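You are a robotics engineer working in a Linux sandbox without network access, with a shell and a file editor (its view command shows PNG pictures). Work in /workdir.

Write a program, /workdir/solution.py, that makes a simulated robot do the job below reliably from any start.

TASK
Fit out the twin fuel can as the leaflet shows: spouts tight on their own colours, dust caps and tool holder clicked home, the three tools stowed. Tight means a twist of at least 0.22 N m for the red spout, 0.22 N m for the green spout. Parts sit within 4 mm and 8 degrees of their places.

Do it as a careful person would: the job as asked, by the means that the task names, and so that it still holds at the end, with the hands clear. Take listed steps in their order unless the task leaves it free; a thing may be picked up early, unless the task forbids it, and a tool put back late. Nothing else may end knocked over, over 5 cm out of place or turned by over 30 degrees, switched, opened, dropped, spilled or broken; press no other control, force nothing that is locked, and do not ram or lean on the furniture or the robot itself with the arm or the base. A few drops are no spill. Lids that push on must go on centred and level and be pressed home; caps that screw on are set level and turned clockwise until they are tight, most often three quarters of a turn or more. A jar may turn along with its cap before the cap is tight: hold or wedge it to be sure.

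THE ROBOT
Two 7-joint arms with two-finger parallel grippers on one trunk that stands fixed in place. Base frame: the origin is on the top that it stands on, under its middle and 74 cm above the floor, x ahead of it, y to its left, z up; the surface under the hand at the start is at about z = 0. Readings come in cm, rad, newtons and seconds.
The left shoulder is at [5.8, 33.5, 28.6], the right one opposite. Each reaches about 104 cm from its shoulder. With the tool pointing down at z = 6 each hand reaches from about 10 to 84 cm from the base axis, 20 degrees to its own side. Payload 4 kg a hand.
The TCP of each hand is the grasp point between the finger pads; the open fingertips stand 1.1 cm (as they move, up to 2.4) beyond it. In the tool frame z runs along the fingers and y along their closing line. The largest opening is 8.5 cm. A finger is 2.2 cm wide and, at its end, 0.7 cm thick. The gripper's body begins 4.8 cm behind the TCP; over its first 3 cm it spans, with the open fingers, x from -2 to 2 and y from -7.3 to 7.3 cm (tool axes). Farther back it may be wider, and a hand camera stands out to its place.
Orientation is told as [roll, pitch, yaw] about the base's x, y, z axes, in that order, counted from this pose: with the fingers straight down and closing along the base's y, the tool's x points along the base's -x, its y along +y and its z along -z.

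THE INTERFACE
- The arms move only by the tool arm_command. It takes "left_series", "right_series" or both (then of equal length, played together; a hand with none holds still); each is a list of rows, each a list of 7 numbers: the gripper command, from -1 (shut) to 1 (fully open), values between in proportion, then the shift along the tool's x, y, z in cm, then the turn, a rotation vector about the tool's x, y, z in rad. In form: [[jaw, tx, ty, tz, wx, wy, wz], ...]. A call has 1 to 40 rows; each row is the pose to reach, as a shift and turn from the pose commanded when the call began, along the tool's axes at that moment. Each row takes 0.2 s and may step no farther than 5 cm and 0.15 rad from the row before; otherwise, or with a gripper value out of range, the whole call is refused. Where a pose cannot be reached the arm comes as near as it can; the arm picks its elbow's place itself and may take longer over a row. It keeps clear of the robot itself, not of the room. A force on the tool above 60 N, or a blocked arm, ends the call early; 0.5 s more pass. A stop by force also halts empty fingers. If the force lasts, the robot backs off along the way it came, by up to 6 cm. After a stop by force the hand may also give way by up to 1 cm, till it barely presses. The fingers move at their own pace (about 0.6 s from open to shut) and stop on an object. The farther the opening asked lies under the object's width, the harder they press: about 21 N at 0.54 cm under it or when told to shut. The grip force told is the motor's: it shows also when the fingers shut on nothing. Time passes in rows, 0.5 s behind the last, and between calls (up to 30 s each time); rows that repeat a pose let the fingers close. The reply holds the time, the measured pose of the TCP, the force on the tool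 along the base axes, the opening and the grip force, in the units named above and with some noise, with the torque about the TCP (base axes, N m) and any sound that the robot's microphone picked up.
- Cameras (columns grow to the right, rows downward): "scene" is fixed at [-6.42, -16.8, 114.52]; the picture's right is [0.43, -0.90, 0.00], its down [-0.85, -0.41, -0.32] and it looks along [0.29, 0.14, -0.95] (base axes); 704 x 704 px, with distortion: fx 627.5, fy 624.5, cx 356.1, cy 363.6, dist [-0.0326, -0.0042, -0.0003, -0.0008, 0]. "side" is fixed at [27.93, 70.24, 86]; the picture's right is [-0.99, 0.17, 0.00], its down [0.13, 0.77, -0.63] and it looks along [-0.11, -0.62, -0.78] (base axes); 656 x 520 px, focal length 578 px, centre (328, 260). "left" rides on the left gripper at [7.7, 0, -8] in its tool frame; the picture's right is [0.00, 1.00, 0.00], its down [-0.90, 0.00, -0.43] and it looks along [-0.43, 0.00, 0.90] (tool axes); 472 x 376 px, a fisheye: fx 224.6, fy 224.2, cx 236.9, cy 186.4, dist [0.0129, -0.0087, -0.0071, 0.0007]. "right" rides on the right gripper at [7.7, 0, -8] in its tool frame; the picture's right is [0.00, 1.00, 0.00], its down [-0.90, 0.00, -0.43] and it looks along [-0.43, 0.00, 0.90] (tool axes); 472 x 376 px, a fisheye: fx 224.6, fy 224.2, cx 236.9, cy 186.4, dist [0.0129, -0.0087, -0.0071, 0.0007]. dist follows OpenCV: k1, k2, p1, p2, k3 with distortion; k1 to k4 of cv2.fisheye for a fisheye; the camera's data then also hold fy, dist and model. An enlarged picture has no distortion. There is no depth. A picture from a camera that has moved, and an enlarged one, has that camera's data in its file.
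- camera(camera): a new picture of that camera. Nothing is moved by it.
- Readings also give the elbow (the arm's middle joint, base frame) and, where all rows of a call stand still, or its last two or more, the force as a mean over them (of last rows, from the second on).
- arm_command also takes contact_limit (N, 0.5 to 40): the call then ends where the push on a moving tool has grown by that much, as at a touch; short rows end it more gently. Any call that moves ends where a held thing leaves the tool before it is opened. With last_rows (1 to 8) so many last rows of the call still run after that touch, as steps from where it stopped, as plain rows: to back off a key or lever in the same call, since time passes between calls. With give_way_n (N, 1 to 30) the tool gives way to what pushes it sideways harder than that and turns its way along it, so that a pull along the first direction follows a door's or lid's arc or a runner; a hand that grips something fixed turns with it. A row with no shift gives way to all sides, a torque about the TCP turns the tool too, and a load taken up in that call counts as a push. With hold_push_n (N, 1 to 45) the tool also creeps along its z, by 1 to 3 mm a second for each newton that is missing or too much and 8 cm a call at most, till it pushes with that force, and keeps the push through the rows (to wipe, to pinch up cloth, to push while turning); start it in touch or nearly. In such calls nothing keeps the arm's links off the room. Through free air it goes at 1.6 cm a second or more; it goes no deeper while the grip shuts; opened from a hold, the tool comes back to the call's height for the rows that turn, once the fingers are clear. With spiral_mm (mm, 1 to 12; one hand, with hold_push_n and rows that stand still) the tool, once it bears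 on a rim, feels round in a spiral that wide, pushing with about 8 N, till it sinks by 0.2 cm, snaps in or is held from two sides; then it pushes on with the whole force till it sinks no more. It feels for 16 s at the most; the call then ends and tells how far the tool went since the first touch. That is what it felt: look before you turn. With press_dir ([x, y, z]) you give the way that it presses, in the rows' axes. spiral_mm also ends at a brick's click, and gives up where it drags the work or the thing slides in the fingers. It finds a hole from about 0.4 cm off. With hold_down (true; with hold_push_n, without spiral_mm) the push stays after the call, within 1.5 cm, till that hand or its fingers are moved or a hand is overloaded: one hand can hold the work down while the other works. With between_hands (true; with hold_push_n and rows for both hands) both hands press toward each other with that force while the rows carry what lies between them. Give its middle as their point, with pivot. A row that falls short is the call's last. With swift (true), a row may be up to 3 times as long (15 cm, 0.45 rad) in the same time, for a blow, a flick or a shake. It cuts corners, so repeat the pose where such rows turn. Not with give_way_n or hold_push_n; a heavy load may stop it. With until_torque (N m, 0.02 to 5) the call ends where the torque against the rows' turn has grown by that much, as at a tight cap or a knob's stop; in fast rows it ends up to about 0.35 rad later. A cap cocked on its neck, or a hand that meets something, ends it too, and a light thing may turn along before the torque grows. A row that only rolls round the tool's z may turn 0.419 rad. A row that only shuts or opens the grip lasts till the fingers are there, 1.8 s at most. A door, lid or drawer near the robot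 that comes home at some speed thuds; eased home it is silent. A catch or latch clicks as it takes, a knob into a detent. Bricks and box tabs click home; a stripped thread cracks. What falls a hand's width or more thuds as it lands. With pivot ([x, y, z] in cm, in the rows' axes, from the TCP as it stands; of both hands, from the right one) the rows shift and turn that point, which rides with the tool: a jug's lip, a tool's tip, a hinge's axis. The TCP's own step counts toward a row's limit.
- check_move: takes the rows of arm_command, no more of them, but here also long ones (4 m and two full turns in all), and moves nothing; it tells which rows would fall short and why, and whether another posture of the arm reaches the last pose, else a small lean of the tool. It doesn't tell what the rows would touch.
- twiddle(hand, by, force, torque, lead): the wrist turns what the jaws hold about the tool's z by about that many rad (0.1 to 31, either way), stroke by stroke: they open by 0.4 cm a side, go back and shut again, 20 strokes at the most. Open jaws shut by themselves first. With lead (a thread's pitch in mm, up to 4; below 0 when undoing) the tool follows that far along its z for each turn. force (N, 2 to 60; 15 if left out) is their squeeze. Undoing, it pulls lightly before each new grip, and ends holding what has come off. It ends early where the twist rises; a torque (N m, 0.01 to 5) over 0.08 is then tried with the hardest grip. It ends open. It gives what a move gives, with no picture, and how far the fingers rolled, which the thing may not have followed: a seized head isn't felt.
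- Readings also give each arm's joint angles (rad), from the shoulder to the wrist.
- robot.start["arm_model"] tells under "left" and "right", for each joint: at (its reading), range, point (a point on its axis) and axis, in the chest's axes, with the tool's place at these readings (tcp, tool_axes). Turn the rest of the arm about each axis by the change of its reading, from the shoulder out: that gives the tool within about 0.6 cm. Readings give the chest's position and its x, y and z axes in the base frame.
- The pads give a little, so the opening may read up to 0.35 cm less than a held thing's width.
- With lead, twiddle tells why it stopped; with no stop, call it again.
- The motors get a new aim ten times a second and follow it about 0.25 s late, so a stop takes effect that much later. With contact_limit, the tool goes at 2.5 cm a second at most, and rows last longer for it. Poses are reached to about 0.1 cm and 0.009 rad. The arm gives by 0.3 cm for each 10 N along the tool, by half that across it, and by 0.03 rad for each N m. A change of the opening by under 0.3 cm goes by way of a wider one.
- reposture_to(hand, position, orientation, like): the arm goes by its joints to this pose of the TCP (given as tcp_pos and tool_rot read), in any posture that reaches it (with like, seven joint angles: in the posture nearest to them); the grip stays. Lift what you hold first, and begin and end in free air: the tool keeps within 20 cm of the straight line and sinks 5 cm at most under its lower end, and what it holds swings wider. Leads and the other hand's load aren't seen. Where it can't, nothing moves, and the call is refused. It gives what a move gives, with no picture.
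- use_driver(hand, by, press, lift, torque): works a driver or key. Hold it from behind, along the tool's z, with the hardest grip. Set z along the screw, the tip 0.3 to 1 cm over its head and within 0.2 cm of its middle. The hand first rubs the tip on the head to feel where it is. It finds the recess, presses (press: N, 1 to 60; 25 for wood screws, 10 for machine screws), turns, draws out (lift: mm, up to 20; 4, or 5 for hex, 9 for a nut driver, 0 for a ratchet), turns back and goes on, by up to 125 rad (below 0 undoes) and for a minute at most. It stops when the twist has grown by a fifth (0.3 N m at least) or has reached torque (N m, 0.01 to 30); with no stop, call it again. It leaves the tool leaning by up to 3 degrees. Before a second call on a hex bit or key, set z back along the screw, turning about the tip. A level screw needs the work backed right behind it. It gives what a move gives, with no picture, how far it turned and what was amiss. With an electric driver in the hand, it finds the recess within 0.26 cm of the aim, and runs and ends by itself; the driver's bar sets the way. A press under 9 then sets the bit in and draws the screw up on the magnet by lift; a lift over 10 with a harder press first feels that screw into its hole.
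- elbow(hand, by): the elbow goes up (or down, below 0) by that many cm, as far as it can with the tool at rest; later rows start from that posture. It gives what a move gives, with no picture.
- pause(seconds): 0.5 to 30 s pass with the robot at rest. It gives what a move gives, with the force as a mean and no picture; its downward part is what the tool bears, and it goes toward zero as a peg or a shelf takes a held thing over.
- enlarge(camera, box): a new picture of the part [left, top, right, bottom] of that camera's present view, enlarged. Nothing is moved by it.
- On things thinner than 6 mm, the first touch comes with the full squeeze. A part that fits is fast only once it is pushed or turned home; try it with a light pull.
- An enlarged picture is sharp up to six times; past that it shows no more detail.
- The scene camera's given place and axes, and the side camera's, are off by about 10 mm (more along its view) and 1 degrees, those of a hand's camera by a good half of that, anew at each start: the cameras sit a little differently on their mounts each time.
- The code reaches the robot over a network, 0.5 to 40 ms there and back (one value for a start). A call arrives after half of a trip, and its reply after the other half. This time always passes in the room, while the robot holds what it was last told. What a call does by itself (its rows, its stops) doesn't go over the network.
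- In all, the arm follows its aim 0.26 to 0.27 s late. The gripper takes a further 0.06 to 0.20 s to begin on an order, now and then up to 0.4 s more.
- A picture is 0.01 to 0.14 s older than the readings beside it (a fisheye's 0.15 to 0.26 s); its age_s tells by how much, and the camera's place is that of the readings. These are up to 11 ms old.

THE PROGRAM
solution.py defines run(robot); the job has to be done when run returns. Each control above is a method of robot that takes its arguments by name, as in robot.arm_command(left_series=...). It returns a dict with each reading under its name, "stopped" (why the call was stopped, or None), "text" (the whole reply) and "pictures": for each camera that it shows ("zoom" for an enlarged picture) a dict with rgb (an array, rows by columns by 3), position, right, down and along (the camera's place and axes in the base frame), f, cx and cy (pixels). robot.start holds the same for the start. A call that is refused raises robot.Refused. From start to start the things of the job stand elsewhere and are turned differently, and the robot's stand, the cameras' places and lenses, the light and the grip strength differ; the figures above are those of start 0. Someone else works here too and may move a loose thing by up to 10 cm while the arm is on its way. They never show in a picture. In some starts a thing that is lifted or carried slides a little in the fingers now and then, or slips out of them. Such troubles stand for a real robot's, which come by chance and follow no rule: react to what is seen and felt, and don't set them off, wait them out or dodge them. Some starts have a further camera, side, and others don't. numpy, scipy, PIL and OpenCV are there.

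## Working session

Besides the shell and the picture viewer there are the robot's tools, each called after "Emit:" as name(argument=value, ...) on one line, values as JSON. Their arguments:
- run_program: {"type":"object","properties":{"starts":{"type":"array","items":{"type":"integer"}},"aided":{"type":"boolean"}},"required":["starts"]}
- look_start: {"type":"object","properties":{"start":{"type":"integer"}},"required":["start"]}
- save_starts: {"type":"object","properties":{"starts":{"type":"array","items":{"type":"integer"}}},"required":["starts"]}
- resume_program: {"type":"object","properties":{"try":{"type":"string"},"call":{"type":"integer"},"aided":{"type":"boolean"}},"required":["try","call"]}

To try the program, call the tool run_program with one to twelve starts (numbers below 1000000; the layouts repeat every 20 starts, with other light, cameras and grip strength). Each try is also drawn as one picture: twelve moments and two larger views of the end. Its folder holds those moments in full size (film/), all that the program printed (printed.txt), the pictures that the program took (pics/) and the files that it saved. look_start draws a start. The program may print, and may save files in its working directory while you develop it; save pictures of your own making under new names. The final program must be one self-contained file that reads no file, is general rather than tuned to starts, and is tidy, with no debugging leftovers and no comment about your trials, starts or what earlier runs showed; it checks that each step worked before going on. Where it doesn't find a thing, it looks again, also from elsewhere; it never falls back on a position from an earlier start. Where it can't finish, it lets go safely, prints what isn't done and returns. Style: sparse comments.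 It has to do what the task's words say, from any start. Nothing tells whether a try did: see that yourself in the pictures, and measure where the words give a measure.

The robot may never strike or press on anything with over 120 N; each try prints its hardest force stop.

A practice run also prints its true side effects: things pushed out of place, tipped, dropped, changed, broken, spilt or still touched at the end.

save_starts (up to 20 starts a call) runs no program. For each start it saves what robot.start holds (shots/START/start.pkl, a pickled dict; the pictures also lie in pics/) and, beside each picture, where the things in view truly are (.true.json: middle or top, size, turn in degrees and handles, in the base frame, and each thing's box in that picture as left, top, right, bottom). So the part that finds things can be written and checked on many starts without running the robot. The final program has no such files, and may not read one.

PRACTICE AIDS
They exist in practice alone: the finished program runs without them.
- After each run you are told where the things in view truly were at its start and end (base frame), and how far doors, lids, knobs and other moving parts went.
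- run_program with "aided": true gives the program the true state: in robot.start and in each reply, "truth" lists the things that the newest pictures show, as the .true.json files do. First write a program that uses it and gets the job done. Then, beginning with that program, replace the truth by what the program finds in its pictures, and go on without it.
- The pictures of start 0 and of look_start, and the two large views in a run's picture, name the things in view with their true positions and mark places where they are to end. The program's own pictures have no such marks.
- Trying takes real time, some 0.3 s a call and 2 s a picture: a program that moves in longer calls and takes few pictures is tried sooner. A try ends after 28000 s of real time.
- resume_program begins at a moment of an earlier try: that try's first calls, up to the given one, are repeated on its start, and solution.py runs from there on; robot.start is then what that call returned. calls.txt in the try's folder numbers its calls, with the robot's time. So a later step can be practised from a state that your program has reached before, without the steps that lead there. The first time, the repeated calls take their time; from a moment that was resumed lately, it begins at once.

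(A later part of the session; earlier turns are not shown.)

```bash
cd /workdir && cat src/50_hands.py src/60_plans.py
```

```text
# ---------------------------------------------------------------- hands

class Hand:
    """One arm with its gripper and camera."""

    def __init__(self, robot, room, name, side):
        self.robot, self.room, self.name, self.side = robot, room, name, side
        self.other = None
        self.jaw = 1.0
        self.held = self.hold = self.width = None
        self.heard = 0
        self.lens = Lens(robot.start["pictures"][name])
        self.random = np.random.default_rng(0)
        self.read(robot.start)
        self.lens.nominal = inv(self.pose) @ camera_pose(robot.start["pictures"][name])

    def read(self, reply):
        key = self.name + "_"
        self.pose = shift(*reply[key + "tcp_pos"])
        self.pose[:3, :3] = Rotation.from_euler("xyz", reply[key + "tool_rot"]).as_matrix()
        self.pose = self.pose @ DOWN
        self.joints = np.array(reply[key + "joint angles"], float)
        self.gap = reply[key + "finger_gap"]
        self.force = np.array(reply.get(key + "mean force", reply[key + "contact_force"]), float)
        self.torque = np.array(reply[key + "torque"], float)

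    def call(self, control, **arguments):
        try:
            reply = getattr(self.robot, control)(**arguments)
        except self.robot.Refused as refusal:
            raise Refusal(f"{control} was refused: {refusal}") from None
        self.read(reply)
        self.other.read(reply)
        self.heard += any(sound in reply["text"].partition("heard:")[2] for sound in ("click", "snap"))
        for hand in (self, self.other):
            if hand.held and hand.gap < min(0.3, 0.5 * hand.width):
                thing, hand.held = hand.held, None
                thing.last_place = hand.pose[:3, 3]
                raise Slipped(f"the {thing.name} left the fingers")
        return reply

    def held_pose(self):
        return self.pose @ self.hold

    def torque_about(self, point):
        """The torque on the tool about this point, in N m."""
        return self.torque + np.cross(self.pose[:3, 3] - point, self.force) / 100

    def pads(self):
        return self.pose @ shift(z=fingertip(self.gap) - 0.9)

    def rest(self, seconds=0.5):
        return self.call("pause", seconds=seconds)

    def send(self, steps, **options):
        rows = [[self.jaw, *map(float, step)] for step in steps]
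        return self.call("arm_command", **{self.name + "_series": rows}, **options)

    def move(self, goal, pace=1.5, **options):
        """Goes straight to the pose, pace cm a row. Tells why it stopped, if it did."""
        while True:
            way = vector_of(inv(self.pose) @ goal)
            count = int(max(norm(way[:3]) / pace, norm(way[3:]) / 0.09)) + 1
            shares = np.arange(1, min(count, 40) + 1)[:, None] / count
            reply = self.send(shares * way, **options)
            if "out of reach" in reply["text"]:
                raise Trouble(f"the {self.name} arm fell short")
            if reply["stopped"] or count <= 40:
                return reply["stopped"]

    def glide(self, goal, pace=1.5):
        """A straight move through free air."""
        stopped = self.move(goal, pace)
        if stopped:
            raise Trouble(f"the {self.name} hand was stopped: {stopped}")

    def rise(self, height, pace=1.0):
        self.glide(shift(z=height) @ self.pose, pace)

    def settle(self, goal, point=(0, 0, 0), within=0.03):
        """Takes up the joints' play until a point of the tool is where the goal has it."""
        point = shift(*point)
        for gain in (1.0, 0.8, 0.7, 0.6, 0.5):
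            error = vector_of(inv(self.pose @ point) @ goal @ point)
            if norm(error[:3]) < within and norm(error[3:]) < within / 4:
                return
            self.glide(self.pose @ point @ motion(gain * error) @ inv(point))

    def open(self, gap):
        self.jaw = float(np.clip(2 * gap / OPEN - 1, -1, 1))
        self.held = None
        self.send(np.zeros((1, 6)))

    def shut(self):
        self.jaw = -1.0
        self.send(np.zeros((1, 6)))

    def balls(self):
        upper, fore, _ = arm_balls(self.side, self.joints)
        return np.vstack([upper, fore, self.tool_balls(self.pose)])

    def tool_balls(self, poses):
        balls = gripper_balls(max(self.gap, 0.0))
        if self.held:
            balls = np.vstack([balls, placed(self.hold, self.held.shape.balls())])
        return placed(poses, balls)

    def link_clearance(self, joints):
        """Room round the arm's links, to its own gripper and to the other arm when that is parked."""
        upper, fore, tool = arm_balls(self.side, joints)
        gripper = placed(tool, gripper_balls(OPEN)[::2])
        parked = link_balls(shoulder_of(-self.side), np.array([-1, -37.5 * self.side, 70]), (0.4, 0.7, 1), 6.5)
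        return np.minimum.reduce([gap_between(upper, gripper),
                                  gap_between(np.concatenate([fore, gripper], -2), parked) - 7,
                                  self.room.clearance(np.concatenate([upper, fore], -2))])

    def clearance(self, joints):
        upper, fore, tool = arm_balls(self.side, joints)
        balls = self.tool_balls(tool)
        whole = np.concatenate([upper, fore, balls], -2)
        return np.minimum.reduce([self.room.clearance(whole, floor=TRAVEL_FLOOR),
                                  gap_between(upper, balls),
                                  gap_between(whole, self.other.balls()) - 2])

    def best_postures(self, *stages):
        """For each series of poses, the posture at its first pose that suits all, and its cost."""
        joints = [postures(self.side, poses) for poses in stages]
        cost = np.max([strain(self.side, q) for q in joints], 0)
        for a, b in zip(joints, joints[1:]):
            cost[np.abs(a - b).max(-1) > 1.2] = np.inf
        cost += 0.08 * np.abs(joints[0] - self.joints).max(-1)
        rows = np.arange(len(cost))[:, None]
        best = np.argsort(cost, 1)[:, :6]
        cost, joints = cost[rows, best], [q[rows, best] for q in joints]
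        for q in joints:
            good = np.isfinite(cost)
            if good.any():
                free = self.link_clearance(q[good])
                cost[good] += np.where(free > 0.5, 0.05 * (4 - free) ** 2, np.inf)
        return joints[0][rows[:, 0], cost.argmin(1)], cost.min(1)

    def route(self, goal, margin=2.0):
        """Joint angles to pass through so that the arm keeps clear of everything."""
        start = self.joints
        ends = np.array([start, goal])
        at_ends = self.clearance(ends) - 0.15

        def clear(joints):
            away = np.abs(joints[:, None] - ends).max(-1)
            return self.clearance(joints) >= np.minimum((at_ends + 4 * away).min(1), margin)

        def joined(a, b):
            joints = np.linspace(a, b, int(np.abs(b - a).max() / 0.025) + 2)
            return clear(joints[::6]).all() and clear(joints).all()

        def length(*path):
            return sum(norm((b - a) * [2, 2, 1.5, 1.5, 1, 1, 0.5]) for a, b in zip(path, path[1:]))

        if joined(start, goal):
            return [goal]
        first, last = [], []
        for spread in (0.2, 0.3, 0.45, 0.6, 0.8, 1.0):
            shares = np.clip(self.random.uniform(-0.3, 1.3, (120, 1)), 0, 1)
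            vias = start + shares * (goal - start) + self.random.normal(0, spread, (120, 7))
            vias = np.clip(vias, JOINT_LOW + 0.2, JOINT_HIGH - 0.2)
            for via in sorted(vias[clear(vias)], key=lambda q: length(start, q, goal))[:40]:
                leaves, arrives = joined(start, via), joined(via, goal)
                if leaves and arrives:
                    return [via, goal]
                first += [via] * bool(leaves)
                last += [via] * bool(arrives)
            pairs = sorted(itertools.product(first, last), key=lambda p: length(start, *p, goal))
            for a, b in pairs[:40]:
                if joined(a, b):
                    return [a, b, goal]
        raise NoWay(f"no free way for the {self.name} arm")

    def swing(self, goal, splits=3):
        """One straight move of the joints, in parts where the tool would stray."""
        start = self.joints
        poses = forward(self.side, np.linspace(start, goal, 21))[2]
        path = poses[:, :3, 3]
        strays = norm(path - np.linspace(path[0], path[-1], 21), axis=1).max()
        sinks = min(path[0, 2], path[-1, 2]) - path[:, 2].min()
        if strays < 10 and sinks < 2.5:
            angles = Rotation.from_matrix((poses[-1] @ DOWN)[:3, :3]).as_euler("xyz")
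            try:
                reply = self.call("reposture_to", hand=self.name, position=path[-1].tolist(),
                                  orientation=angles.tolist(), like=goal.tolist())
                if reply["stopped"]:
                    raise Trouble(f"the {self.name} arm was stopped: {reply['stopped']}")
                return np.abs(self.joints - goal).max() < 0.15
            except Refusal:
                splits -= 1
        if splits < 0:
            for pose in poses[5::5]:
                self.glide(pose)
            return np.abs(self.joints - goal).max() < 0.4
        return self.swing((start + goal) / 2, splits) and self.swing(goal, splits)

    def travel(self, goal):
        """Goes by the joints to a posture, round whatever is in the way."""
        pose = forward(self.side, goal)[2]
        for _ in range(4):
            all(self.swing(joints) for joints in self.route(goal))
            if np.abs(self.pose - pose).max() < 0.5 and np.abs(self.joints - goal)[4:].max() < 1:
                return
        raise Trouble(f"the {self.name} arm does not take the posture asked for")

    def park(self):
        poses = shift(24, 56 * self.side, 42) @ turn("z", ring_of(8)) @ DOWN
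        if norm(self.pose[:3, 3] - poses[0, :3, 3]) > 2:
            joints, cost = self.best_postures(poses)
            self.travel(joints[cost.argmin()])

    def picture(self, points):
        """An enlarged picture that holds these points."""
        pixels = self.lens.pixels(carry(inv(self.pose), points))
        width, height = self.lens.size
        low, high = np.clip([pixels.min(0), pixels.max(0)], 0, (width, height))
        size = np.clip((high - low).max() + 16, 80, height)
        corner = np.clip((low + high - size) / 2, 0, (width - size, height - size))
        box = [int(value) for value in (*corner, *(corner + size))]
        picture = self.robot.enlarge(camera=self.name, box=box)["pictures"]["zoom"]
        robot_balls = np.vstack([placed(self.pose, np.vstack([finger_balls(self.gap), PALM_BALLS])),
                                 placed(self.other.pose, gripper_balls(self.other.gap)),
                                 *arm_balls(self.other.side, self.other.joints)[:2]])
        carried = {hand.held: hand.held_pose() for hand in (self, self.other) if hand.held}
        return View(picture, self.lens, robot_balls, carried)

    def viewpoints(self, target, eyes):
        """Postures that look at the target from each eye, past the fingers, and their costs."""
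        ahead = (target - eyes) / norm(target - eyes, axis=1, keepdims=True)
        frames = (shift(*eyes.T) @ turn("z", np.arctan2(ahead[:, 1], ahead[:, 0]))
                  @ turn("y", np.arccos(ahead[:, 2])))
        tool = turn("z", ring_of(8)) @ turn("y", 0.12) @ shift(*-self.lens.pose()[:3, 3])
        poses = compose(frames, tool)
        joints, cost = self.best_postures(poses)
        free = self.room.clearance(self.tool_balls(poses), floor=TRAVEL_FLOOR - 1)
        cost = np.where(free > 2.5, cost + 0.1 * (4 - free), np.inf).reshape(len(eyes), -1)
        best = np.arange(len(eyes)), cost.argmin(1)
        return joints.reshape(len(eyes), -1, 7)[best], cost[best]
# ---------------------------------------------------------------- grips

class Grip:
    """The tool's pose in a thing's frame, with the width between the pads."""

    def __init__(self, frame, width, lean, depth, cost=0.0):
        self.pose = frame @ turn("y", lean) @ DOWN @ shift(z=depth - fingertip(width))
        self.width, self.lean, self.cost = width, lean, cost


COLLAR_GRIP = Grip(shift(z=8.3), 2.5, 0.0, 3.1)
PRESSES = [Grip(shift(z=0.5), 0.0, a, 0.0) for a in np.radians(span(45, 15))]
NUT_GRIPS = [Grip(shift(z=1.7), 4.9, a, 0.8, 4 + 0.5 * abs(a))
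             for a in np.radians(span(135, 15)) if abs(a) > 0.7]


@functools.cache
def grips_of(shape):
    """Ways to hold a thing; lean 0 is from its top, along its axis."""
    slight = np.radians(span(45, 15))
    steep = np.radians(span(135, 15))
    both = (np.eye(4), turn("z", np.pi))
    if shape is CAN:
        return [Grip(shift(0, 2.1, 20.6) @ side, 2.0, a, 0.9, 3 * a * a) for side in both for a in slight]
    if shape is RING:
        return [Grip(shift(z=0.3), 5.2, a, depth, 3 * a * a + 5 * (0.5 - depth))
                for depth in (0.5, 0.22) for a in slight]
    if shape is STRAINER:
        return ([Grip(shift(z=3.22), 3.8, a, 0.55, 3 * a * a) for a in np.radians(span(60, 15))]
                + [Grip(shift(z=3.22), 3.8, a, 0.9, 8) for a in steep if 1.1 < abs(a) < 1.9]
                + [Grip(shift(z=0.8), 2.6, np.pi + a, 0.8, 8) for a in slight])
    if shape is CAP:
        return [Grip(shift(z=1.3), 2.5, a, 0.9, 3 * a * a) for a in steep]
    if shape is SPOUT:
        leaning = [Grip(shift(z=8.3), 2.5, a, 1.6, 0.5 + 3 * a * a) for a in slight if a]
        return [COLLAR_GRIP, *leaning, *NUT_GRIPS]
    if shape is HOLDER:
        return [Grip(shift(x, 0, 8.8) @ side, 3.18, a, 0.9, 3 * a * a + 0.1 * abs(x))
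                for x in (0, -3, 3) for side in both for a in np.radians(span(90, 15))]
    if shape is WEDGE:
        edgewise = [Grip(shift(z=z) @ side @ turn("z", np.pi / 2), 5.18, a, 0.7,
                         0.5 * np.cos(a) ** 2 + 0.1 * abs(z - 6))
                    for z in (6.0, 9.7) for side in both for a in steep]
        return edgewise + [Grip(shift(z=9.7) @ side, 2.2, a, 0.9, a * a)
                           for side in both for a in slight]
    if shape is CRAYON:
        return [Grip(shift(z=z), 1.58, a, 0.75, 0.5 * np.sin(2 * a) ** 2 + 0.5 * (0.4 < a < 1.2))
                for z in (4.2, 5.2, 9.5) for a in steep]
    across = [Grip(shift(z=z) @ side @ turn("z", np.pi / 2), 0.8, a, depth,
                   0.5 * np.cos(a) ** 2 + 0.15 * (11.5 - z) + 6 * (0.8 - depth))
              for z, depth in ((7.5, 0.8), (9.5, 0.8), (11.5, 0.8), (9.5, 0.5), (11.5, 0.5))
              for side in both for a in steep if 0.9 < abs(a) < 2.2]
    return across + [Grip(shift(-1.8, 0, SPANNER_HEAD) @ side, 2.2, a, 0.9, a * a)
                     for side in both for a in slight]


def spins_of(shape, pose):
    """Turns about its own axis that leave a thing as it is, as far as a grip can use them."""
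    if not shape.round:
        return pose @ turn("z", ring_of(2 if shape is WEDGE else 1))
    if abs(pose[2, 2]) > 0.9:
        return pose @ turn("z", ring_of(24))
    level = np.arctan2(pose[2, 1], pose[2, 0])
    return pose @ turn("z", [level, level + np.pi])


class Reach:
    """How an arm comes down on a grip's pose: from the posture above it, with this opening."""

    def __init__(self, pose, height, joints, opening, cost):
        self.pose, self.height, self.joints = pose, height, joints
        self.opening, self.cost = opening, cost


def reaches(hand, thing, frames, grips, openings, height, swings=STILL):
    """For each grip the best way to it among the thing's frames, or None.

    swings are the motions of the gripped thing for which the hand needs room.
    """
    found = []
    for grip in grips:
        swung = swings[:, None] @ frames @ grip.pose
        poses = swung[0]
        cost, opening = np.full(len(poses), np.inf), np.zeros(len(poses))
        housing = hand.room.clearance(placed(swung, HOUSING_BALLS), horizon=2.0).min(0)
        good = np.flatnonzero(housing > 0.05)
        for number, extra in enumerate(openings if len(good) else ()):
            gap = min(grip.width + extra, OPEN)
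            way = shift(z=np.r_[0, 0.7, 1.5, 3:height:2.0, height])[:, None] @ poses[good]
            free = hand.room.clearance(placed(way, gripper_balls(gap)), [thing], 1.0)
            shut = hand.room.clearance(placed(swung[:, good], finger_balls(grip.width)), [thing], 1.0)
            value = 0.3 * number + 3 * (1 - free[1:].min(0)) ** 2 + 0.1 * (2 - housing[good]) ** 2
            value[np.minimum(free.min(0), shut.min(0)) < 0.04] = np.inf
            better = value < cost[good]
            cost[good[better]], opening[good[better]] = value[better], gap
        good = np.flatnonzero(np.isfinite(cost))
        found.append(None)
        if len(good):
            joints, strained = hand.best_postures(shift(z=height) @ poses[good], *swung[:, good])
            total = cost[good] + strained
            best = total.argmin()
            if np.isfinite(total[best]):
                found[-1] = Reach(poses[good[best]], height, joints[best], opening[good[best]], total[best])
    return found


BACK = shift(z=-7)


def passable(shape, given, taken):
    """Poses of the second grip that leave room for the first hand's fingers."""
    poses = (turn("z", ring_of(4)) if shape.round else STILL) @ taken.pose
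    ways = shift(z=-np.array([0, 1.5, 3, 5]))
    leaving = placed(given.pose @ ways, gripper_balls(given.width + 2)).reshape(-1, 4)
    holding = placed(given.pose, gripper_balls(given.width))
    coming = placed(poses[:, None] @ ways, gripper_balls(taken.width + 2))
    free = np.minimum(gap_between(coming, holding).min(1),
                      gap_between(placed(poses, gripper_balls(taken.width)), leaving))
    return poses[free > 1.0]


def meeting(giver, taker, given, takes):
    """Where two hands can pass a thing: their postures and the second hand's grip pose."""
    places = shift(*np.array([(36, 0, 40), (44, 0, 44), (38, 12, 40), (38, -12, 40)]).T)
    spins = turn("z", ring_of(8))
    tips = np.vstack([turn("y", [0.03]), compose(spins, turn("y", [0.76, 1.54]))])
    frames = compose(places, tips, spins) @ shift(*-takes[0, :3, 3])

    def side(hand, poses, stages):
        joints, cost = hand.best_postures(*(poses @ stage for stage in stages))
        free = hand.room.clearance(placed(poses, gripper_balls(OPEN)), horizon=8.0)
        return joints, np.where(free > 4, cost + 0.03 * (8 - free) ** 2, np.inf)

    giving, giving_cost = side(giver, frames @ given, (np.eye(4), BACK))
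    usable = np.argsort(giving_cost)[:min(200, np.isfinite(giving_cost).sum())]
    if not len(usable):
        return None
    frame, take = grid(usable, np.arange(len(takes))).T
    taking, cost = side(taker, frames[frame] @ takes[take], (BACK, np.eye(4)))
    cost += giving_cost[frame]
    for best in np.argsort(cost)[:min(40, np.isfinite(cost).sum())]:
        pair = ((giver, giving[frame[best]]), (taker, taking[best]))
        links = [np.vstack(arm_balls(hand.side, joints)[:2]) for hand, joints in pair]
        tools = [placed(forward(hand.side, joints)[2], HOUSING_BALLS) for hand, joints in pair]
        if min(gap_between(links[0], np.vstack([links[1], tools[1]])),
               gap_between(links[1], tools[0])) > 8:
            return pair[0][1], pair[1][1], takes[take[best]]
    return None
```

```bash
cd /workdir && cat src/65_scout.py
```

```text
# ---------------------------------------------------------------- scouting

STATIONS = [(42, -22), (28, -32), (14, -12), (30, -4), (28, 12), (14, 24), (30, 40), (48, 30), (46, 4)]
MORE_STATIONS = [(50, -10), (14, -40), (44, -40), (22, -20), (8, 8), (36, 24), (16, 46), (52, 16), (46, 44)]
LEVEL = np.array([2, 2, 1e-3, 1e-4, 1e-4, 0.3])
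FACING = turn("z", -np.pi / 2)


def resting(shape, pose):
    """The thing turned as in the pose, with its middle above the origin and touching the table."""
    pose = shift(*-carry(pose, shape.middle[None])[0]) @ pose
    return shift(z=-carry(pose, shape.outline)[:, 2].min()) @ pose


def rests_of(shape):
    """Poses in which a thing may rest on the table, the usual one first."""
    tips = {STRAINER: (0, 77, 180), SPOUT: (0, 90, 102), CAP: (0, 90, 180), HOLDER: (0, 90, -90, 180),
            WEDGE: (84,), CRAYON: (90,), SPANNER: (90, -90)}.get(shape, (0,))
    turns = list(turn("x", np.radians(tips)))
    turns += list(turn("y", np.radians({HOLDER: (90, -90), WEDGE: (90,)}.get(shape, ()))))
    return [resting(shape, each) for each in turns]


def searches_for(thing):
    """For each way of resting, the cues for the hull and the poses to try."""
    shape, colour = thing.shape, thing.colour
    if shape is CAN:
        tops = [(name, Shape([block(x, (-6.7, 6.7), (14.8, 15.6), 1.3)])) for name, x in HALVES.items()]
        return [(tops, turn("z", ring_of(48)))]
    if shape in (BLUE_TRAY, TOOL_TRAY):
        floor = Shape([block(*zip(shape.low[:2], shape.high[:2]), (0.4, 1))])
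        return [([(colour, floor), ("edges", shape)], turn("z", span(0.5, 0.04)) @ FACING)]
    searches = []
    for rest in rests_of(shape):
        usual, cues = not searches, [(colour, shape), ("edges", shape)]
        if shape in (SPOUT, CAP):
            cues = cues[:1]
        elif shape is STRAINER and usual:
            cues[0] = colour, Shape([post(1.9, (2.9, 3.6))])
        elif shape is HOLDER and usual:
            cues[0] = colour, Shape([block((-2.7, 2.7), (-1.1, 1.1), (9.2, 9.8)),
                                     post(0.75, (9.2, 9.8), -4.5), post(1.1, (9.2, 9.8), 4.5)])
        lifts = {RING: (0.2, 1.2), WEDGE: (0.5,), CRAYON: (0.8,), SPANNER: (0.5,)}.get(shape, (0.2,))
        count = 1 if shape.round and abs(rest[2, 2]) > 0.99 else int(4 * norm(shape.high - shape.low))
        searches.append((cues, compose(shift(z=lifts), turn("z", ring_of(count))) @ rest))
    return searches


def twins_of(shape):
    """Half turns after which a thing looks much the same from afar."""
    if shape is SPANNER:
        return [turn("z", np.pi)]
    frames = {HOLDER: [np.eye(4)], CRAYON: [turn("x", np.pi / 2)], CAP: [turn("x", np.pi / 2)],
              WEDGE: turn("x", np.radians([85, 95]))}.get(shape, ())
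    return [shift(*shape.middle) @ frame @ turn("z", np.pi) @ inv(frame) @ shift(*-shape.middle)
            for frame in frames]


def merit(shape, fit):
    """A fit's support, less where it leaves the thing leaning in the air or upside down."""
    tilt = tilt_of(fit.pose)
    leaning = min(abs(tilt - tilt_of(rest)) for rest in (np.eye(4), *rests_of(shape)))
    return fit.support - np.clip(leaning - 0.07, 0, 0.2) - 0.06 * (tilt > 2.9)


def round_about(centre, reach):
    return centre + reach * BALL


def eyes_round(target, distance, slants):
    way, slant = grid(ring_of(12), slants).T
    return target + distance * np.c_[np.sin(slant) * np.cos(way), np.sin(slant) * np.sin(way),
                                     np.cos(slant)]


class Scout:
    """Finds and measures things with the hands' cameras."""

    def __init__(self, room, left, right):
        self.room, self.left, self.right = room, left, right

    def hands_for(self, place):
        return (self.left, self.right) if place[1] > 0 else (self.right, self.left)

    def stand(self, hand, target, eyes, costs=0.0):
        """Brings the hand's camera to the best of the eyes; tells which, or None."""
        joints, cost = hand.viewpoints(target, eyes)
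        cost = cost + costs
        for best in np.argsort(cost)[:min(3, np.isfinite(cost).sum())]:
            hand.other.park()
            try:
                hand.travel(joints[best])
            except NoWay:
                continue
            hand.rest()
            return eyes[best]
        return None

    def wide_views(self, stations):
        views = []
        for x, y in stations:
            target = np.array([x + 2.0, y, 0])
            eyes = np.array([(x + dx, y + dy, 50.0) for dx, dy in grid([0, -5, 5], [0, -5, 5])])
            for hand in self.hands_for(target):
                if self.stand(hand, target, eyes, 0.4 * norm(eyes - eyes[0], axis=1)) is not None:
                    views.append(hand.picture(circle(31, 0, *target[:2], step=12)[:, :3]))
                    break
        return views

    def calibrate(self, hand, can, far_views):
        """Finds how the hand's camera sits, from the can seen from several sides."""
        target = can.pose[:3, 3] + [0, 0, 17]
        wide, close, taken = [], [], []
        for distance, slants in ((33, (0.1, 0.3)), *[(24, (0.35, 0.55))] * 3):
            eyes = eyes_round(target, distance, slants)
            crowded = sum(np.exp(-norm(eyes - eye, axis=1) / 8) * 6 for eye in taken)
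            eye = self.stand(hand, target, eyes, crowded)
            if eye is not None:
                taken.append(eye)
                wide.append(hand.picture(carry(can.pose, grid([-14, 14], [-8, 8], [16]))))
                close += [hand.picture(carry(can.pose, round_about([x, 0, 18], 4.8)))
                          for x in NECK_X.values()]
        if len(wide) < 2:
            raise Trouble(f"the {hand.name} camera gets no view of the can")
        pose = can.pose
        for reach, step in ((2.8, 0.4), (0.8, 0.2)):
            near = nudges(can.middle(pose), reach, step, span(0.3 * step, 0.075 * step),
                          span(3 * step, 1.5 * step)) @ pose
            hints = [favourite(self.room, can, [view], near, step) for view in wide]
            pose = Fit(self.room, can, wide, pose, pose, LEVEL, None, 1.5 * step, hand.lens, hints).pose
        views = wide + close + [view for view in far_views if view.lens is hand.lens]
        for reach in (0.3, 0.15):
            fit = Fit(self.room, can, views, pose, pose, LEVEL, None, reach, hand.lens)
            pose = fit.pose
        if fit.support < 0.7:
            hand.lens.error = np.zeros(6)
            raise Trouble(f"the {hand.name} camera's views of the can do not agree")
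        can.put(pose)

    def find_furniture(self, wall, leaflet, views):
        target = np.array([66.0, 12, 20])
        if self.stand(self.left, target, grid([40, 36], [12], [50])) is not None:
            views = views + [self.left.picture(target + grid([-6, 6], [-14, 14], [-18, 14]))]
        masks = [view.open_pixels(self.known()) for view in views]

        def best_of(shape, places, step):
            poses = shift(*places.T) @ FACING
            return poses[sum(edge_scores(view, shape.fixed_edges[::2], poses, step, mask)
                             for view, mask in zip(views, masks)).argmax()]

        pose = best_of(LEAFLET, grid(56 + span(16, 0.5), span(60, 0.5)), 0.6)
        leaflet.put(self.refit(leaflet, views, pose, 0.5).pose)
        wall.put(best_of(WALL, grid(leaflet.pose[0, 3] + np.arange(8, 24, 0.2), [0]), 0.25))

    def known(self):
        """The things that hide what lies behind them."""
        return [thing for thing in self.room.placed()
                if thing.shape not in (UNSEEN, WALL, BLUE_TRAY, TOOL_TRAY)]

    def refit(self, thing, views, pose, reach):
        """Fits a resting thing that is within reach of the pose."""
        centre, upright = thing.middle(pose), abs(pose[2, 2]) > 0.99
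        rays = [view.eye() - centre for view in views]
        stereo = max(angle_between(ray, rays[0]) for ray in rays) > 0.35
        standing = thing.shape.round and upright
        step = max(0.15, reach / 8)
        if thing.shape in (CAN, LEAFLET, BLUE_TRAY, TOOL_TRAY):
            lifts, spread = (0.0,), LEVEL
        elif stereo or standing:
            tilt = 0.01 if upright else 0.06
            lifts, spread = span(0.75 if stereo and reach > 1 else 0.25, 0.25), [1, 1, 0.4, tilt, tilt, 0.2]
        else:
            lifts, spread = (0.0,), [1, 1, 0.01, 0.001, 0.001, 0.2]
        turns = (0.0,) if standing else span(0.6 * step, 0.15 * step)
        pose = favourite(self.room, thing, views, nudges(centre, reach, step, turns, lifts) @ pose, step)
        return Fit(self.room, thing, views, pose, shift(*thing.middle(pose)), spread)

    def coloured(self, thing, pose, views):
        """Whether a thing that differs from another only by its colour shows it."""
        if thing.shape not in (SPOUT, CAP):
            return True
        points = carry(pose, line((0, 0, 0), (0, 0, 0.7 * thing.shape.high[2]))[:, :3])
        red, green, _ = np.vstack([sample(view.image, view.pixels(points)[None])[0] for view in views]).T
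        return (np.percentile(red / (green + 1), 70) > 1.3) == (thing.colour == "red")

    def identify(self, thing, views, fallen=False):
        """Looks for the thing all over the views."""
        hull = Hull(views, self.known())
        searches = searches_for(thing)
        best, found = 0.0, None
        for cues, poses in searches if fallen else searches[:1]:
            candidates = hull.candidates(cues, poses, 3)
            for score, pose in candidates:
                if score < max(0.2, 0.8 * candidates[0][0]):
                    break
                if thing.shape is CAN:
                    thing.put(pose)
                    return True
                fit = self.refit(thing, views, pose, 0.6)
                if fit.support > 0.6 and score * fit.support ** 2 > best:
                    best, found = score * fit.support ** 2, fit.pose
        thing.put(found)
        return found is not None

    def seek(self, thing):
        """Looks for a thing that is not where it was: near there first, then everywhere."""
        thing.put(None)
        rounds = [STATIONS, MORE_STATIONS]
        if thing.last_place is not None:
            centre = np.clip(thing.last_place[:2], (18, -40), (44, 40))
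            rounds.insert(0, centre + [(-10, -10), (8, -10), (8, 10), (-10, 10)])
        for stations in rounds:
            views = self.wide_views(stations)
            if views and self.identify(thing, views, True) and self.inspect(thing):
                return
            thing.put(None)
        raise Trouble(f"the {thing.name} is nowhere to be seen")

    def close_views(self, thing, hands=None):
        target = thing.middle()
        size = norm(thing.shape.high - thing.shape.low) / 2
        eyes = eyes_round(target, 22 + 0.7 * size, (0.15, 0.35, 0.6))
        top = carry(thing.pose, thing.shape.middle + 0.6 * (thing.shape.corners - thing.shape.middle))
        others = {other: other.pose for other in self.room.placed([thing, *thing.riders])
                  if other.shape is not UNSEEN}
        costs = np.array([6 * (1 - in_sight(top, eye, others).mean()) for eye in eyes])
        costs += 3 * np.maximum(0.5 - np.array([angle_between(eye - target, (0, 0, 1)) for eye in eyes]), 0)
        views = []
        for hand in hands or self.hands_for(target):
            while len(views) < 2:
                eye = self.stand(hand, target, eyes, costs)
                if eye is None:
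                    break
                costs += 6 * np.exp(-norm(eyes - eye, axis=1) / 10)
                views.append(self.picture_of(hand, thing, thing.pose, 1.5))
        return views

    def picture_of(self, hand, thing, pose, margin):
        shape = thing.shape
        return hand.picture(carry(pose, grid(*zip(shape.low - margin, shape.high + margin))))

    def confirm(self, thing, views, reach, twins=(), known=False):
        """Measures a thing that is within reach of its pose; a known pose needs less support."""
        fit = self.refit(thing, views, thing.pose, reach)
        fits = [self.refit(thing, views, fit.pose @ twin, 0.45) for twin in twins]
        fit = max([fit, *fits], key=lambda each: merit(thing.shape, each))
        stayed = known and norm(thing.middle(fit.pose) - thing.middle()) < 0.25
        if fit.support < (0.42 if stayed else 0.6) or not self.coloured(thing, fit.pose, views):
            return False
        thing.put(fit.pose)
        return True

    def line_up(self, can, mouth, views):
        """Shifts the can's pose to where close views show this place on it."""
        near = nudges(mouth[:3, 3], 0.32, 0.08, lifts=span(0.2, 0.1)) @ can.pose
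        fit = Fit(self.room, can, views, can.pose, mouth, [0.2, 0.2, 0.07, 1e-3, 1e-3, 3e-3],
                  favourite(self.room, can, views, near, 0.1), 0.15)
        if fit.support > 0.72:
            can.put(shift(*(fit.pose @ inv(can.pose) @ mouth - mouth)[:2, 3]) @ can.pose)

    def inspect(self, thing):
        """Looks closely from two sides; tells whether the thing is there."""
        views = self.close_views(thing)
        reach = 2.4 if thing.shape is CAN else 1.2
        return bool(views) and self.confirm(thing, views, reach, twins_of(thing.shape))

    def feel(self, hand, helper=None):
        """Measures how the held thing sits in the fingers; the helper's camera looks on."""
        thing = hand.held
        fit = self.held_fit(hand, self.held_views(hand, helper), hand.held_pose())
        if fit.support < 0.62:
            pads = hand.pads()
            size = norm(carry(hand.held_pose(), thing.shape.corners) - pads[:3, 3], axis=1).max()
            wide = [hand.picture(round_about(pads[:3, 3], size))]
            swung = pads @ turn("y", span(1.6, 0.4)) @ inv(pads) @ hand.held_pose()
            best = max((self.held_fit(hand, wide, pose) for pose in swung), key=lambda each: each.support)
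            if best.support > fit.support + 0.1:
                hand.hold = inv(hand.pose) @ best.pose
                fit = self.held_fit(hand, self.held_views(hand, helper), best.pose)
        if fit.support < 0.5:
            raise Trouble(f"the {thing.name} is not seen in the fingers")
        hand.hold = inv(hand.pose) @ fit.pose

    def held_views(self, hand, helper):
        thing, pose = hand.held, hand.held_pose()
        views = [self.picture_of(each, thing, pose, 0.7) for each in (hand, helper) if each]
        if thing.shape.high[2] > 5:
            views.append(hand.picture(carry(pose, round_about([0, 0, 1], 3.5))))
        return views

    def held_fit(self, hand, views, pose):
        """Fits the held thing, which may have slid or swung between the pads."""
        thing, pads = hand.held, hand.pads()
        x, z, lean = grid(span(1.2, 0.15), span(1.2, 0.15), span(0.25, 0.05)).T
        slides = pads @ shift(x, 0, z) @ turn("y", lean) @ inv(pads)
        roll = 0.05 if thing.shape is SPANNER else 0.012
        guesses = [pose, favourite(self.room, thing, views, slides @ pose, 0.15)]
        if thing.shape is SPANNER:
            rolls = pads @ motion(grid([0], [0], [0], *[span(0.15, 0.025)] * 3)) @ inv(pads)
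            guesses.append(favourite(self.room, thing, views, rolls @ pose, 0.15))
        fits = [Fit(self.room, thing, views, pose, pads, [0.4, 0.05, 0.4, roll, 0.1, roll], guess)
                for guess in guesses]
        return max(fits, key=lambda fit: fit.support + 0.05 * (fit is fits[0]))
```

```bash
cd /workdir && sed -n 1,400p src/70_job.py
```

```text
# ---------------------------------------------------------------- the job

LIFT = 12.0
LOOK_HEIGHT = 4.5
EASING = np.array([0.9, 0.7, 0.5, 0.35, 0.2, 0.05, -0.1, -0.3, -0.6, -1.0, -1.5])
SCREW_PUSH, TIGHTENING_PUSH = 8, 13
TWIST_AIM, TWIST_ENOUGH = 0.38, 0.3
TIGHTENING = 0.3
PULL, STEADYING = 15, 38
CAN_LEEWAY = 4.2


class Step:
    """A part, its seat on the can, and how far above the seat the two first meet."""

    def __init__(self, thing, seat, entry):
        self.thing, self.seat, self.entry = thing, seat, entry
        self.attempts = 0
        self.brought = self.fast = False


class Job:
    def __init__(self, robot):
        self.room = room = Room()
        self.hands = Hand(robot, room, "left", 1), Hand(robot, room, "right", -1)
        self.hands[0].other, self.hands[1].other = self.hands[::-1]
        self.scout = Scout(room, *self.hands)
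        self.unseen = room.add("unseen things", UNSEEN, None, np.eye(4))
        self.wall, self.leaflet = room.add("wall", WALL), room.add("leaflet", LEAFLET)
        self.can = room.add("can", CAN)
        self.can_home = None
        self.random, self.unrest = np.random.default_rng(0), 0.0
        self.trays = [room.add("blue tray", BLUE_TRAY, "blue"), room.add("tool tray", TOOL_TRAY, "beige")]
        self.steps = []
        for name, shape, colour, height, entry in (
                ("sealing ring", RING, "black", 16.75, 2.45),
                ("strainer", STRAINER, "white", 16.38, 2.85),
                ("spout", SPOUT, None, 17.4, 2.6),
                ("dust cap", CAP, None, 25.85, 1.55)):
            for side, x in NECK_X.items():
                thing = room.add(f"{name} of the {side} side", shape, colour or side)
                self.steps.append(Step(thing, shift(x, 0, height), entry))
        for name, shape, colour, seat, entry in (
                ("tool holder", HOLDER, "black", shift(), 6.7),
                ("wedge", WEDGE, "orange", shift(0, 0, 3.0), 6.8),
                ("crayon", CRAYON, "blue", shift(4.5, 0, 3.05), 6.75),
                ("spanner", SPANNER, "black", shift(-4.5, 0, 0.65), 9.15)):
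            self.steps.append(Step(room.add(name, shape, colour), HOLDER_SEAT @ seat, entry))

    def run(self):
        try:
            self.persist(self.survey)
            for step in self.steps:
                self.persist(self.install, step)
            self.persist(self.put_back, tries=3)
        except Trouble as trouble:
            print("Giving up:", trouble)
        for hand in self.hands:
            try:
                self.withdraw(hand)
                if hand.held:
                    self.set_down(hand, next(step for step in self.steps if step.thing is hand.held))
                hand.park()
            except Trouble as trouble:
                print(f"The {hand.name} hand is not clear:", trouble)
        missing = [step.thing.name for step in self.steps if step.thing.seat is None]
        print("Not fitted: " + ", ".join(missing) if missing else "The can is fitted out.")

    def persist(self, action, *arguments, tries=8):
        for remaining in reversed(range(tries)):
            try:
                for hand in self.hands:
                    self.withdraw(hand)
                return action(*arguments)
            except Trouble as trouble:
                if not remaining:
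                    raise
                print("Trying again:", trouble)

    def withdraw(self, hand):
        """Straight up from among the things; empty fingers open first."""
        if not hand.held and hand.gap < 0.5:
            hand.open(3.0)
        lifts = np.arange(0, 16.0)
        free = self.room.clearance(hand.tool_balls(shift(z=lifts) @ hand.pose), floor=TRAVEL_FLOOR)
        height = lifts[np.argmax(np.minimum(free, 1.0))]
        if height:
            hand.rise(height)

    def survey(self):
        scout, views = self.scout, []
        for stations in (STATIONS, MORE_STATIONS):
            views += scout.wide_views(stations)
            if scout.identify(self.can, views):
                break
        else:
            raise Trouble("the can is nowhere to be seen")
        for hand in self.hands:
            scout.calibrate(hand, self.can, views)
        self.can_home = self.can.pose
        scout.find_furniture(self.wall, self.leaflet, views)
        things = self.trays + sorted((step.thing for step in self.steps),
                                     key=lambda thing: -np.prod(thing.shape.high - thing.shape.low))
        for thing in things:
            thing.put(None)
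        missing = [thing for thing in things if not scout.identify(thing, views)]
        if missing:
            views += scout.wide_views(MORE_STATIONS)
            for thing in missing:
                scout.identify(thing, views)
        self.unseen.put(None)

    def install(self, step):
        """Takes the step up from wherever its part now is."""
        thing = step.thing
        self.unrest = 0.5 * step.attempts
        step.attempts += 1
        self.find_can()
        hand = next((hand for hand in self.hands if hand.held), None)
        if hand and step.attempts % 4 == 0:
            self.set_down(hand, step)
            hand = None
        if not hand:
            self.locate(step)
        if hand or not self.mounted(step):
            hand = self.place(hand or self.fetch(step), step)
        if thing.shape is SPOUT and not step.fast:
            self.run_down(step)
            hand = self.tighten(step)
        if hand and not self.glance(hand, step):
            self.locate(step)
            if not self.sits(step, 0.5, 0.15):
                step.fast = False
                raise Trouble(f"the {thing.name} does not sit in its place")
        thing.seat = step.seat if step.fast else inv(self.can.pose) @ thing.pose
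        thing.put(self.can.pose @ thing.seat)
        self.can.riders.append(thing)

    # Looking

    def lose_can(self):
        self.can.put(None)
        self.unseen.put(shift(z=7))
        raise Trouble("the can is not where it was")

    def find_can(self):
        if self.can.pose is None:
            self.scout.seek(self.can)
            self.unseen.put(None)
            if self.can_strayed()[0] > CAN_LEEWAY + 1.5:
                self.can_home = self.can.pose

    def can_strayed(self):
        """How far the can is shifted and turned from where it stood."""
        can, home = self.can, self.can_home
        return norm(can.middle() - can.middle(home)), angle_between(can.pose[:3, 0], home[:3, 0])

    def locate(self, step):
        """Makes sure of where the part is; one that was brought to its seat is looked for there."""
        thing = step.thing
        if step.brought:
            thing.put(None)
            if not self.scout.inspect(self.can):
                self.lose_can()
            thing.put(shift(z=0.3) @ self.can.pose @ step.seat)
        doubtful = step.attempts > 1 or step.brought or thing.shape in (HOLDER, WEDGE, CRAYON, SPANNER)
        if thing.pose is None or doubtful and not self.scout.inspect(thing):
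            step.brought = step.fast = False
            self.scout.seek(thing)

    def seat_near(self, step, pose):
        """The part's seat, turned as much like the pose as its shape allows."""
        seat = self.can.pose @ step.seat
        if step.thing.shape.round:
            return aligned(pose, seat)
        frames = spins_of(step.thing.shape, seat)
        return frames[(frames[:, :3, 0] @ pose[:3, 0]).argmax()]

    def sits(self, step, distance, angle, height=0.0):
        thing = step.thing
        seat = self.seat_near(step, thing.pose)
        off = thing.middle() - thing.middle(seat)
        off[2] -= np.clip(off[2], 0, height)
        return norm(off) < distance and norm(vector_of(inv(seat) @ thing.pose)[3:]) < angle

    def mounted(self, step):
        """Whether the part is on its seat as well as bringing it there again would make it."""
        if step.thing.shape is SPOUT:
            return self.sits(step, 0.7, 0.15, 1.0)
        return self.sits(step, 0.5, 0.15) and (step.fast or step.thing.shape not in (CAP, HOLDER))

    def can_views(self, hand, step):
        mouth = carry(self.can.pose @ step.seat, np.array([[0, 0, step.entry - 0.7]]))[0]
        return [hand.picture(round_about(mouth, 4.5)), self.can_view(hand)]

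    def can_view(self, hand):
        return hand.picture(carry(self.can.pose, grid([-14, 14], [-11, 7], [16])))

    def glance(self, hand, step):
        """Whether the hand that has just let go sees the part in its place."""
        thing, can = step.thing, self.can
        views = [self.scout.picture_of(hand, thing, thing.pose, 1.5), self.can_view(hand)]
        if thing.shape is SPOUT:
            dragged = turn_about(can.pose @ step.seat, span(0.18, 0.015) - 0.15) @ can.pose
            can.put(favourite(self.room, can, views, dragged, 0.25))
        if not self.scout.confirm(can, views, 0.6):
            return False
        seat = self.seat_near(step, thing.pose)
        fit = Fit(self.room, thing, views, seat, shift(*thing.middle(seat)), np.repeat([0.25, 0.05], 3))
        thing.put(fit.pose)
        return fit.support > 0.65 and self.sits(step, 0.33, 0.11)

    # Planning

    def present_grip(self, hand):
        grip = Grip(np.eye(4), hand.width, 0.0, 0.0)
        grip.pose = inv(hand.hold)
        return grip

    def ways_in(self, hand, step, grips, slacks=(0.3,)):
        """How the hand can bring the part to within a slack of its seat with each of the grips."""
        frames = compose(shift(z=slacks), spins_of(step.thing.shape, self.can.pose @ step.seat))
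        return reaches(hand, step.thing, frames, grips, (0.9,), step.entry + LOOK_HEIGHT)

    def workable(self, step, picking=False):
        """Whether a hand gets to the part's seat and, with picking, to the part."""
        grips = [COLLAR_GRIP] if step.thing.shape is SPOUT else grips_of(step.thing.shape)
        return (any(any(self.ways_in(hand, step, grips)) for hand in self.hands)
                and (not picking or bool(self.picks(step.thing, LIFT))))

    def picks(self, thing, height, grips=None, swings=STILL):
        """Hands, grips and reaches for picking the thing up, the best first; failures vary the order."""
        grips, frames = grips or grips_of(thing.shape), spins_of(thing.shape, thing.pose)
        picks = [(hand, grip, reach) for hand in self.hands for grip, reach in
                 zip(grips, reaches(hand, thing, frames, grips, (2.0, 1.1), height, swings)) if reach]
        for _, _, reach in picks:
            reach.cost += self.random.uniform(0, self.unrest)
        return sorted(picks, key=lambda pick: pick[1].cost + pick[2].cost)

    def handover(self, giver, step, given, ways):
        """The cheapest grip with which the other hand can take the part, and their meeting."""
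        options = [(grip.cost + way.cost + 2 * grip.lean ** 2, grip) for grip, way in ways.items() if way]
        for _, grip in sorted(options, key=lambda option: option[0])[:8]:
            takes = passable(step.thing.shape, given, grip)
            met = len(takes) and meeting(giver, giver.other, given.pose, takes)
            if met:
                return grip, met
        return None

    def landing(self, hand, thing, grip, rests):
        """How the hand can set the thing down on a free spot, in the first of the rests that works."""
        spots = grid(np.arange(18, 56, 4.0), np.arange(-40, 46, 4.0), [0.0], [0.0])
        size = norm(thing.shape.high - thing.shape.low) / 2
        free = self.room.clearance(spots[:, None], [thing], size + 4, -np.inf) - size
        spots = spots[np.argsort(norm(spots[:, :2] - (38, 0), axis=1) / 10 - free)[:6], :3]
        for rest, slack in itertools.product(rests, (0.3, 0.8, 1.6)):
            spins = spins_of(thing.shape, rest)[:2]
            frames = compose(shift(*spots.T) @ shift(z=slack), turn("z", ring_of(12)), np.array([rest, *spins]))
            reach, = reaches(hand, thing, frames, [grip], (1.1,), LIFT)
            if reach:
                return reach
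        return None

    def choose(self, step):
        """The best pick: straight to the seat, else by the other hand, else by way of the table."""
        thing = step.thing
        grips, picks = grips_of(thing.shape), self.picks(thing, LIFT)
        ways = {hand: dict(zip(grips, self.ways_in(hand, step, grips))) for hand in self.hands}
        direct = {(hand, grip, reach): grip.cost + reach.cost + ways[hand][grip].cost
                  for hand, grip, reach in picks if ways[hand][grip]}
        if min(direct.values(), default=np.inf) > 3.5:
            for hand, grip, reach in picks[:60]:
                if self.handover(hand, step, grip, ways[hand.other]):
                    return hand, grip, reach
        if direct:
            return min(direct, key=direct.get)
        for rest in rests_of(thing.shape):
            for hand, grip, reach in picks[:20]:
                if self.landing(hand, thing, grip, [rest]):
                    return hand, grip, reach
        raise Trouble(f"no hand can bring the {thing.name} to its place")

    # Picking up and setting down

    def fetch(self, step):
        thing = step.thing
        if not step.brought and not self.workable(step, step.attempts > 2):
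            self.make_room(step)
        tray = self.astride(thing)
        if tray:
            hand = self.unwedge(thing, tray)
        else:
            hand, grip, reach = self.choose(step)
            self.grasp(hand, thing, grip, reach)
        if step.brought and self.resists(hand):
            step.fast = thing.shape in (CAP, HOLDER)
            self.let_go(hand)
            raise Trouble(f"the {thing.name} does not come out of its seat")
        step.brought = step.fast = False
        self.lift(hand)
        self.scout.feel(hand)
        return hand

    def lift(self, hand):
        """Lifts the held part; a light one that weighs too much is put back."""
        thing, start = hand.held, hand.pose
        for height, pace in ((2.5, 0.5), (LIFT, 1.0)):
            hand.glide(shift(z=height) @ start, pace)
            hand.rest(1.5)
            if thing.shape in (RING, STRAINER, CAP) and hand.force[2] < -0.9:
                hand.move(start, 0.3, contact_limit=4)
                self.let_go(hand)
                raise Trouble(f"something clings to the {thing.name}")

    def astride(self, thing):
        """The tray over whose rim a cap is wedged, if it is."""
        for tray in self.trays:
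            if thing.shape is CAP and tray.pose is not None and tilt_of(thing.pose) < 0.4:
                margins = tray.shape.high - np.abs((inv(tray.pose) @ thing.pose)[:3, 3])
                if -0.7 < margins[:2].min() < 1.2 and margins[2] > 0.2:
                    return tray
        return None

    def steadying(self, hand, reach, tray):
        """How the other hand can hold the tray down while this one pulls at the reach."""
        half = tray.shape.high[:2]
        spots = grid(span(half[0] - 2, 1.5), span(half[1] - 2, 1.5), [0.4])
        pulled = (inv(tray.pose) @ reach.pose)[:3, 3]
        spots = spots[(np.abs(spots + PULL / (STEADYING - PULL) * (spots - pulled))[:, :2] < half - 1).all(1)]
        spots = spots[np.argsort(-norm(spots - pulled, axis=1))[:24:2]]
        balls = np.vstack([*arm_balls(hand.side, reach.joints)[:2], placed(reach.pose, HOUSING_BALLS),
                           placed(shift(z=6) @ reach.pose, np.vstack([PALM_BALLS, HOUSING_BALLS]))])
        arm = self.room.add("arm", Shape([post(r + 3, (z - r - 3, z + r + 3), x, y) for x, y, z, r in balls]))
        arm.put(np.eye(4))
        frames = compose(tray.pose @ shift(*spots.T), turn("z", ring_of(12)))
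        found = reaches(hand.other, None, frames, PRESSES, (0,), 10.0)
        self.room.things.remove(arm)
        return min(filter(None, found), key=lambda each: each.cost, default=None)

    def unwedge(self, thing, tray):
        """One hand holds the tray down while the other draws the cap off its rim."""
        for hand, grip, reach in self.picks(thing, LIFT)[:12]:
            press = self.steadying(hand, reach, tray)
            if press:
                break
        else:
            raise Trouble(f"the {thing.name} is wedged where the hands cannot free it")
        self.grasp(hand, thing, grip, reach)
        other, start = hand.other, hand.pose
        other.open(0)
        other.travel(press.joints)
        other.glide(shift(z=1.0) @ press.pose)
        other.move(shift(z=-0.8) @ press.pose, 0.2, contact_limit=4)
        self.push(other, STEADYING, np.zeros((10, 6)), hold_down=True)
        for _ in range(35):
            hand.send(np.zeros((40, 6)), hold_push_n=PULL, press_dir=hand.pose[2, :3].tolist())
            if hand.pose[2, 3] > start[2, 3] + 2.5:
                break
        else:
            self.push(hand, 1)
            self.let_go(hand, 3)
        other.rise(press.height)
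        other.park()
        if not hand.held:
            raise Trouble(f"the {thing.name} does not come off the {tray.name}")
        return hand

    def resists(self, hand):
        """Whether the held thing stays put under a light pull."""
        hand.rest()
        return bool(hand.move(shift(z=0.8) @ hand.pose, 0.08, contact_limit=3.5))

    def grasp(self, hand, thing, grip, reach):
        scout = self.scout
        planned, hold = thing.pose, inv(reach.pose) @ thing.pose
        hand.other.park()
        hand.open(reach.opening)
        hand.travel(reach.joints)
        views = []
        for height in (reach.height,) if grip in NUT_GRIPS else (reach.height, 3.5):
            hand.glide(shift(z=height) @ thing.pose @ inv(hold))
            hand.rest()
            views.append(scout.picture_of(hand, thing, thing.pose, 1.5))
            if not (scout.confirm(thing, views[-1:], 1.2, known=True)
                    and scout.confirm(thing, views, 0.15, known=True)):
                thing.put(None)
                raise Trouble(f"the {thing.name} is not where it was")
            if norm(thing.middle() - thing.middle(planned)) > 0.8:
                raise Trouble(f"the {thing.name} has moved")
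        goal = thing.pose @ inv(hold)
        hand.settle(shift(z=3.5) @ goal, within=0.08)
        if hand.move(goal, 0.4, contact_limit=6) and hand.pose[2, 3] > goal[2, 3] + 0.2:
            raise Trouble(f"the fingers touched on the way to the {thing.name}")
        hand.settle(goal)
        self.take(hand, thing, grip, thing.pose)

    def take(self, hand, thing, grip, pose):
        hold = inv(hand.pose) @ pose
        hand.shut()
        if abs(hand.gap - grip.width) > 0.25 + 0.05 * grip.width:
```

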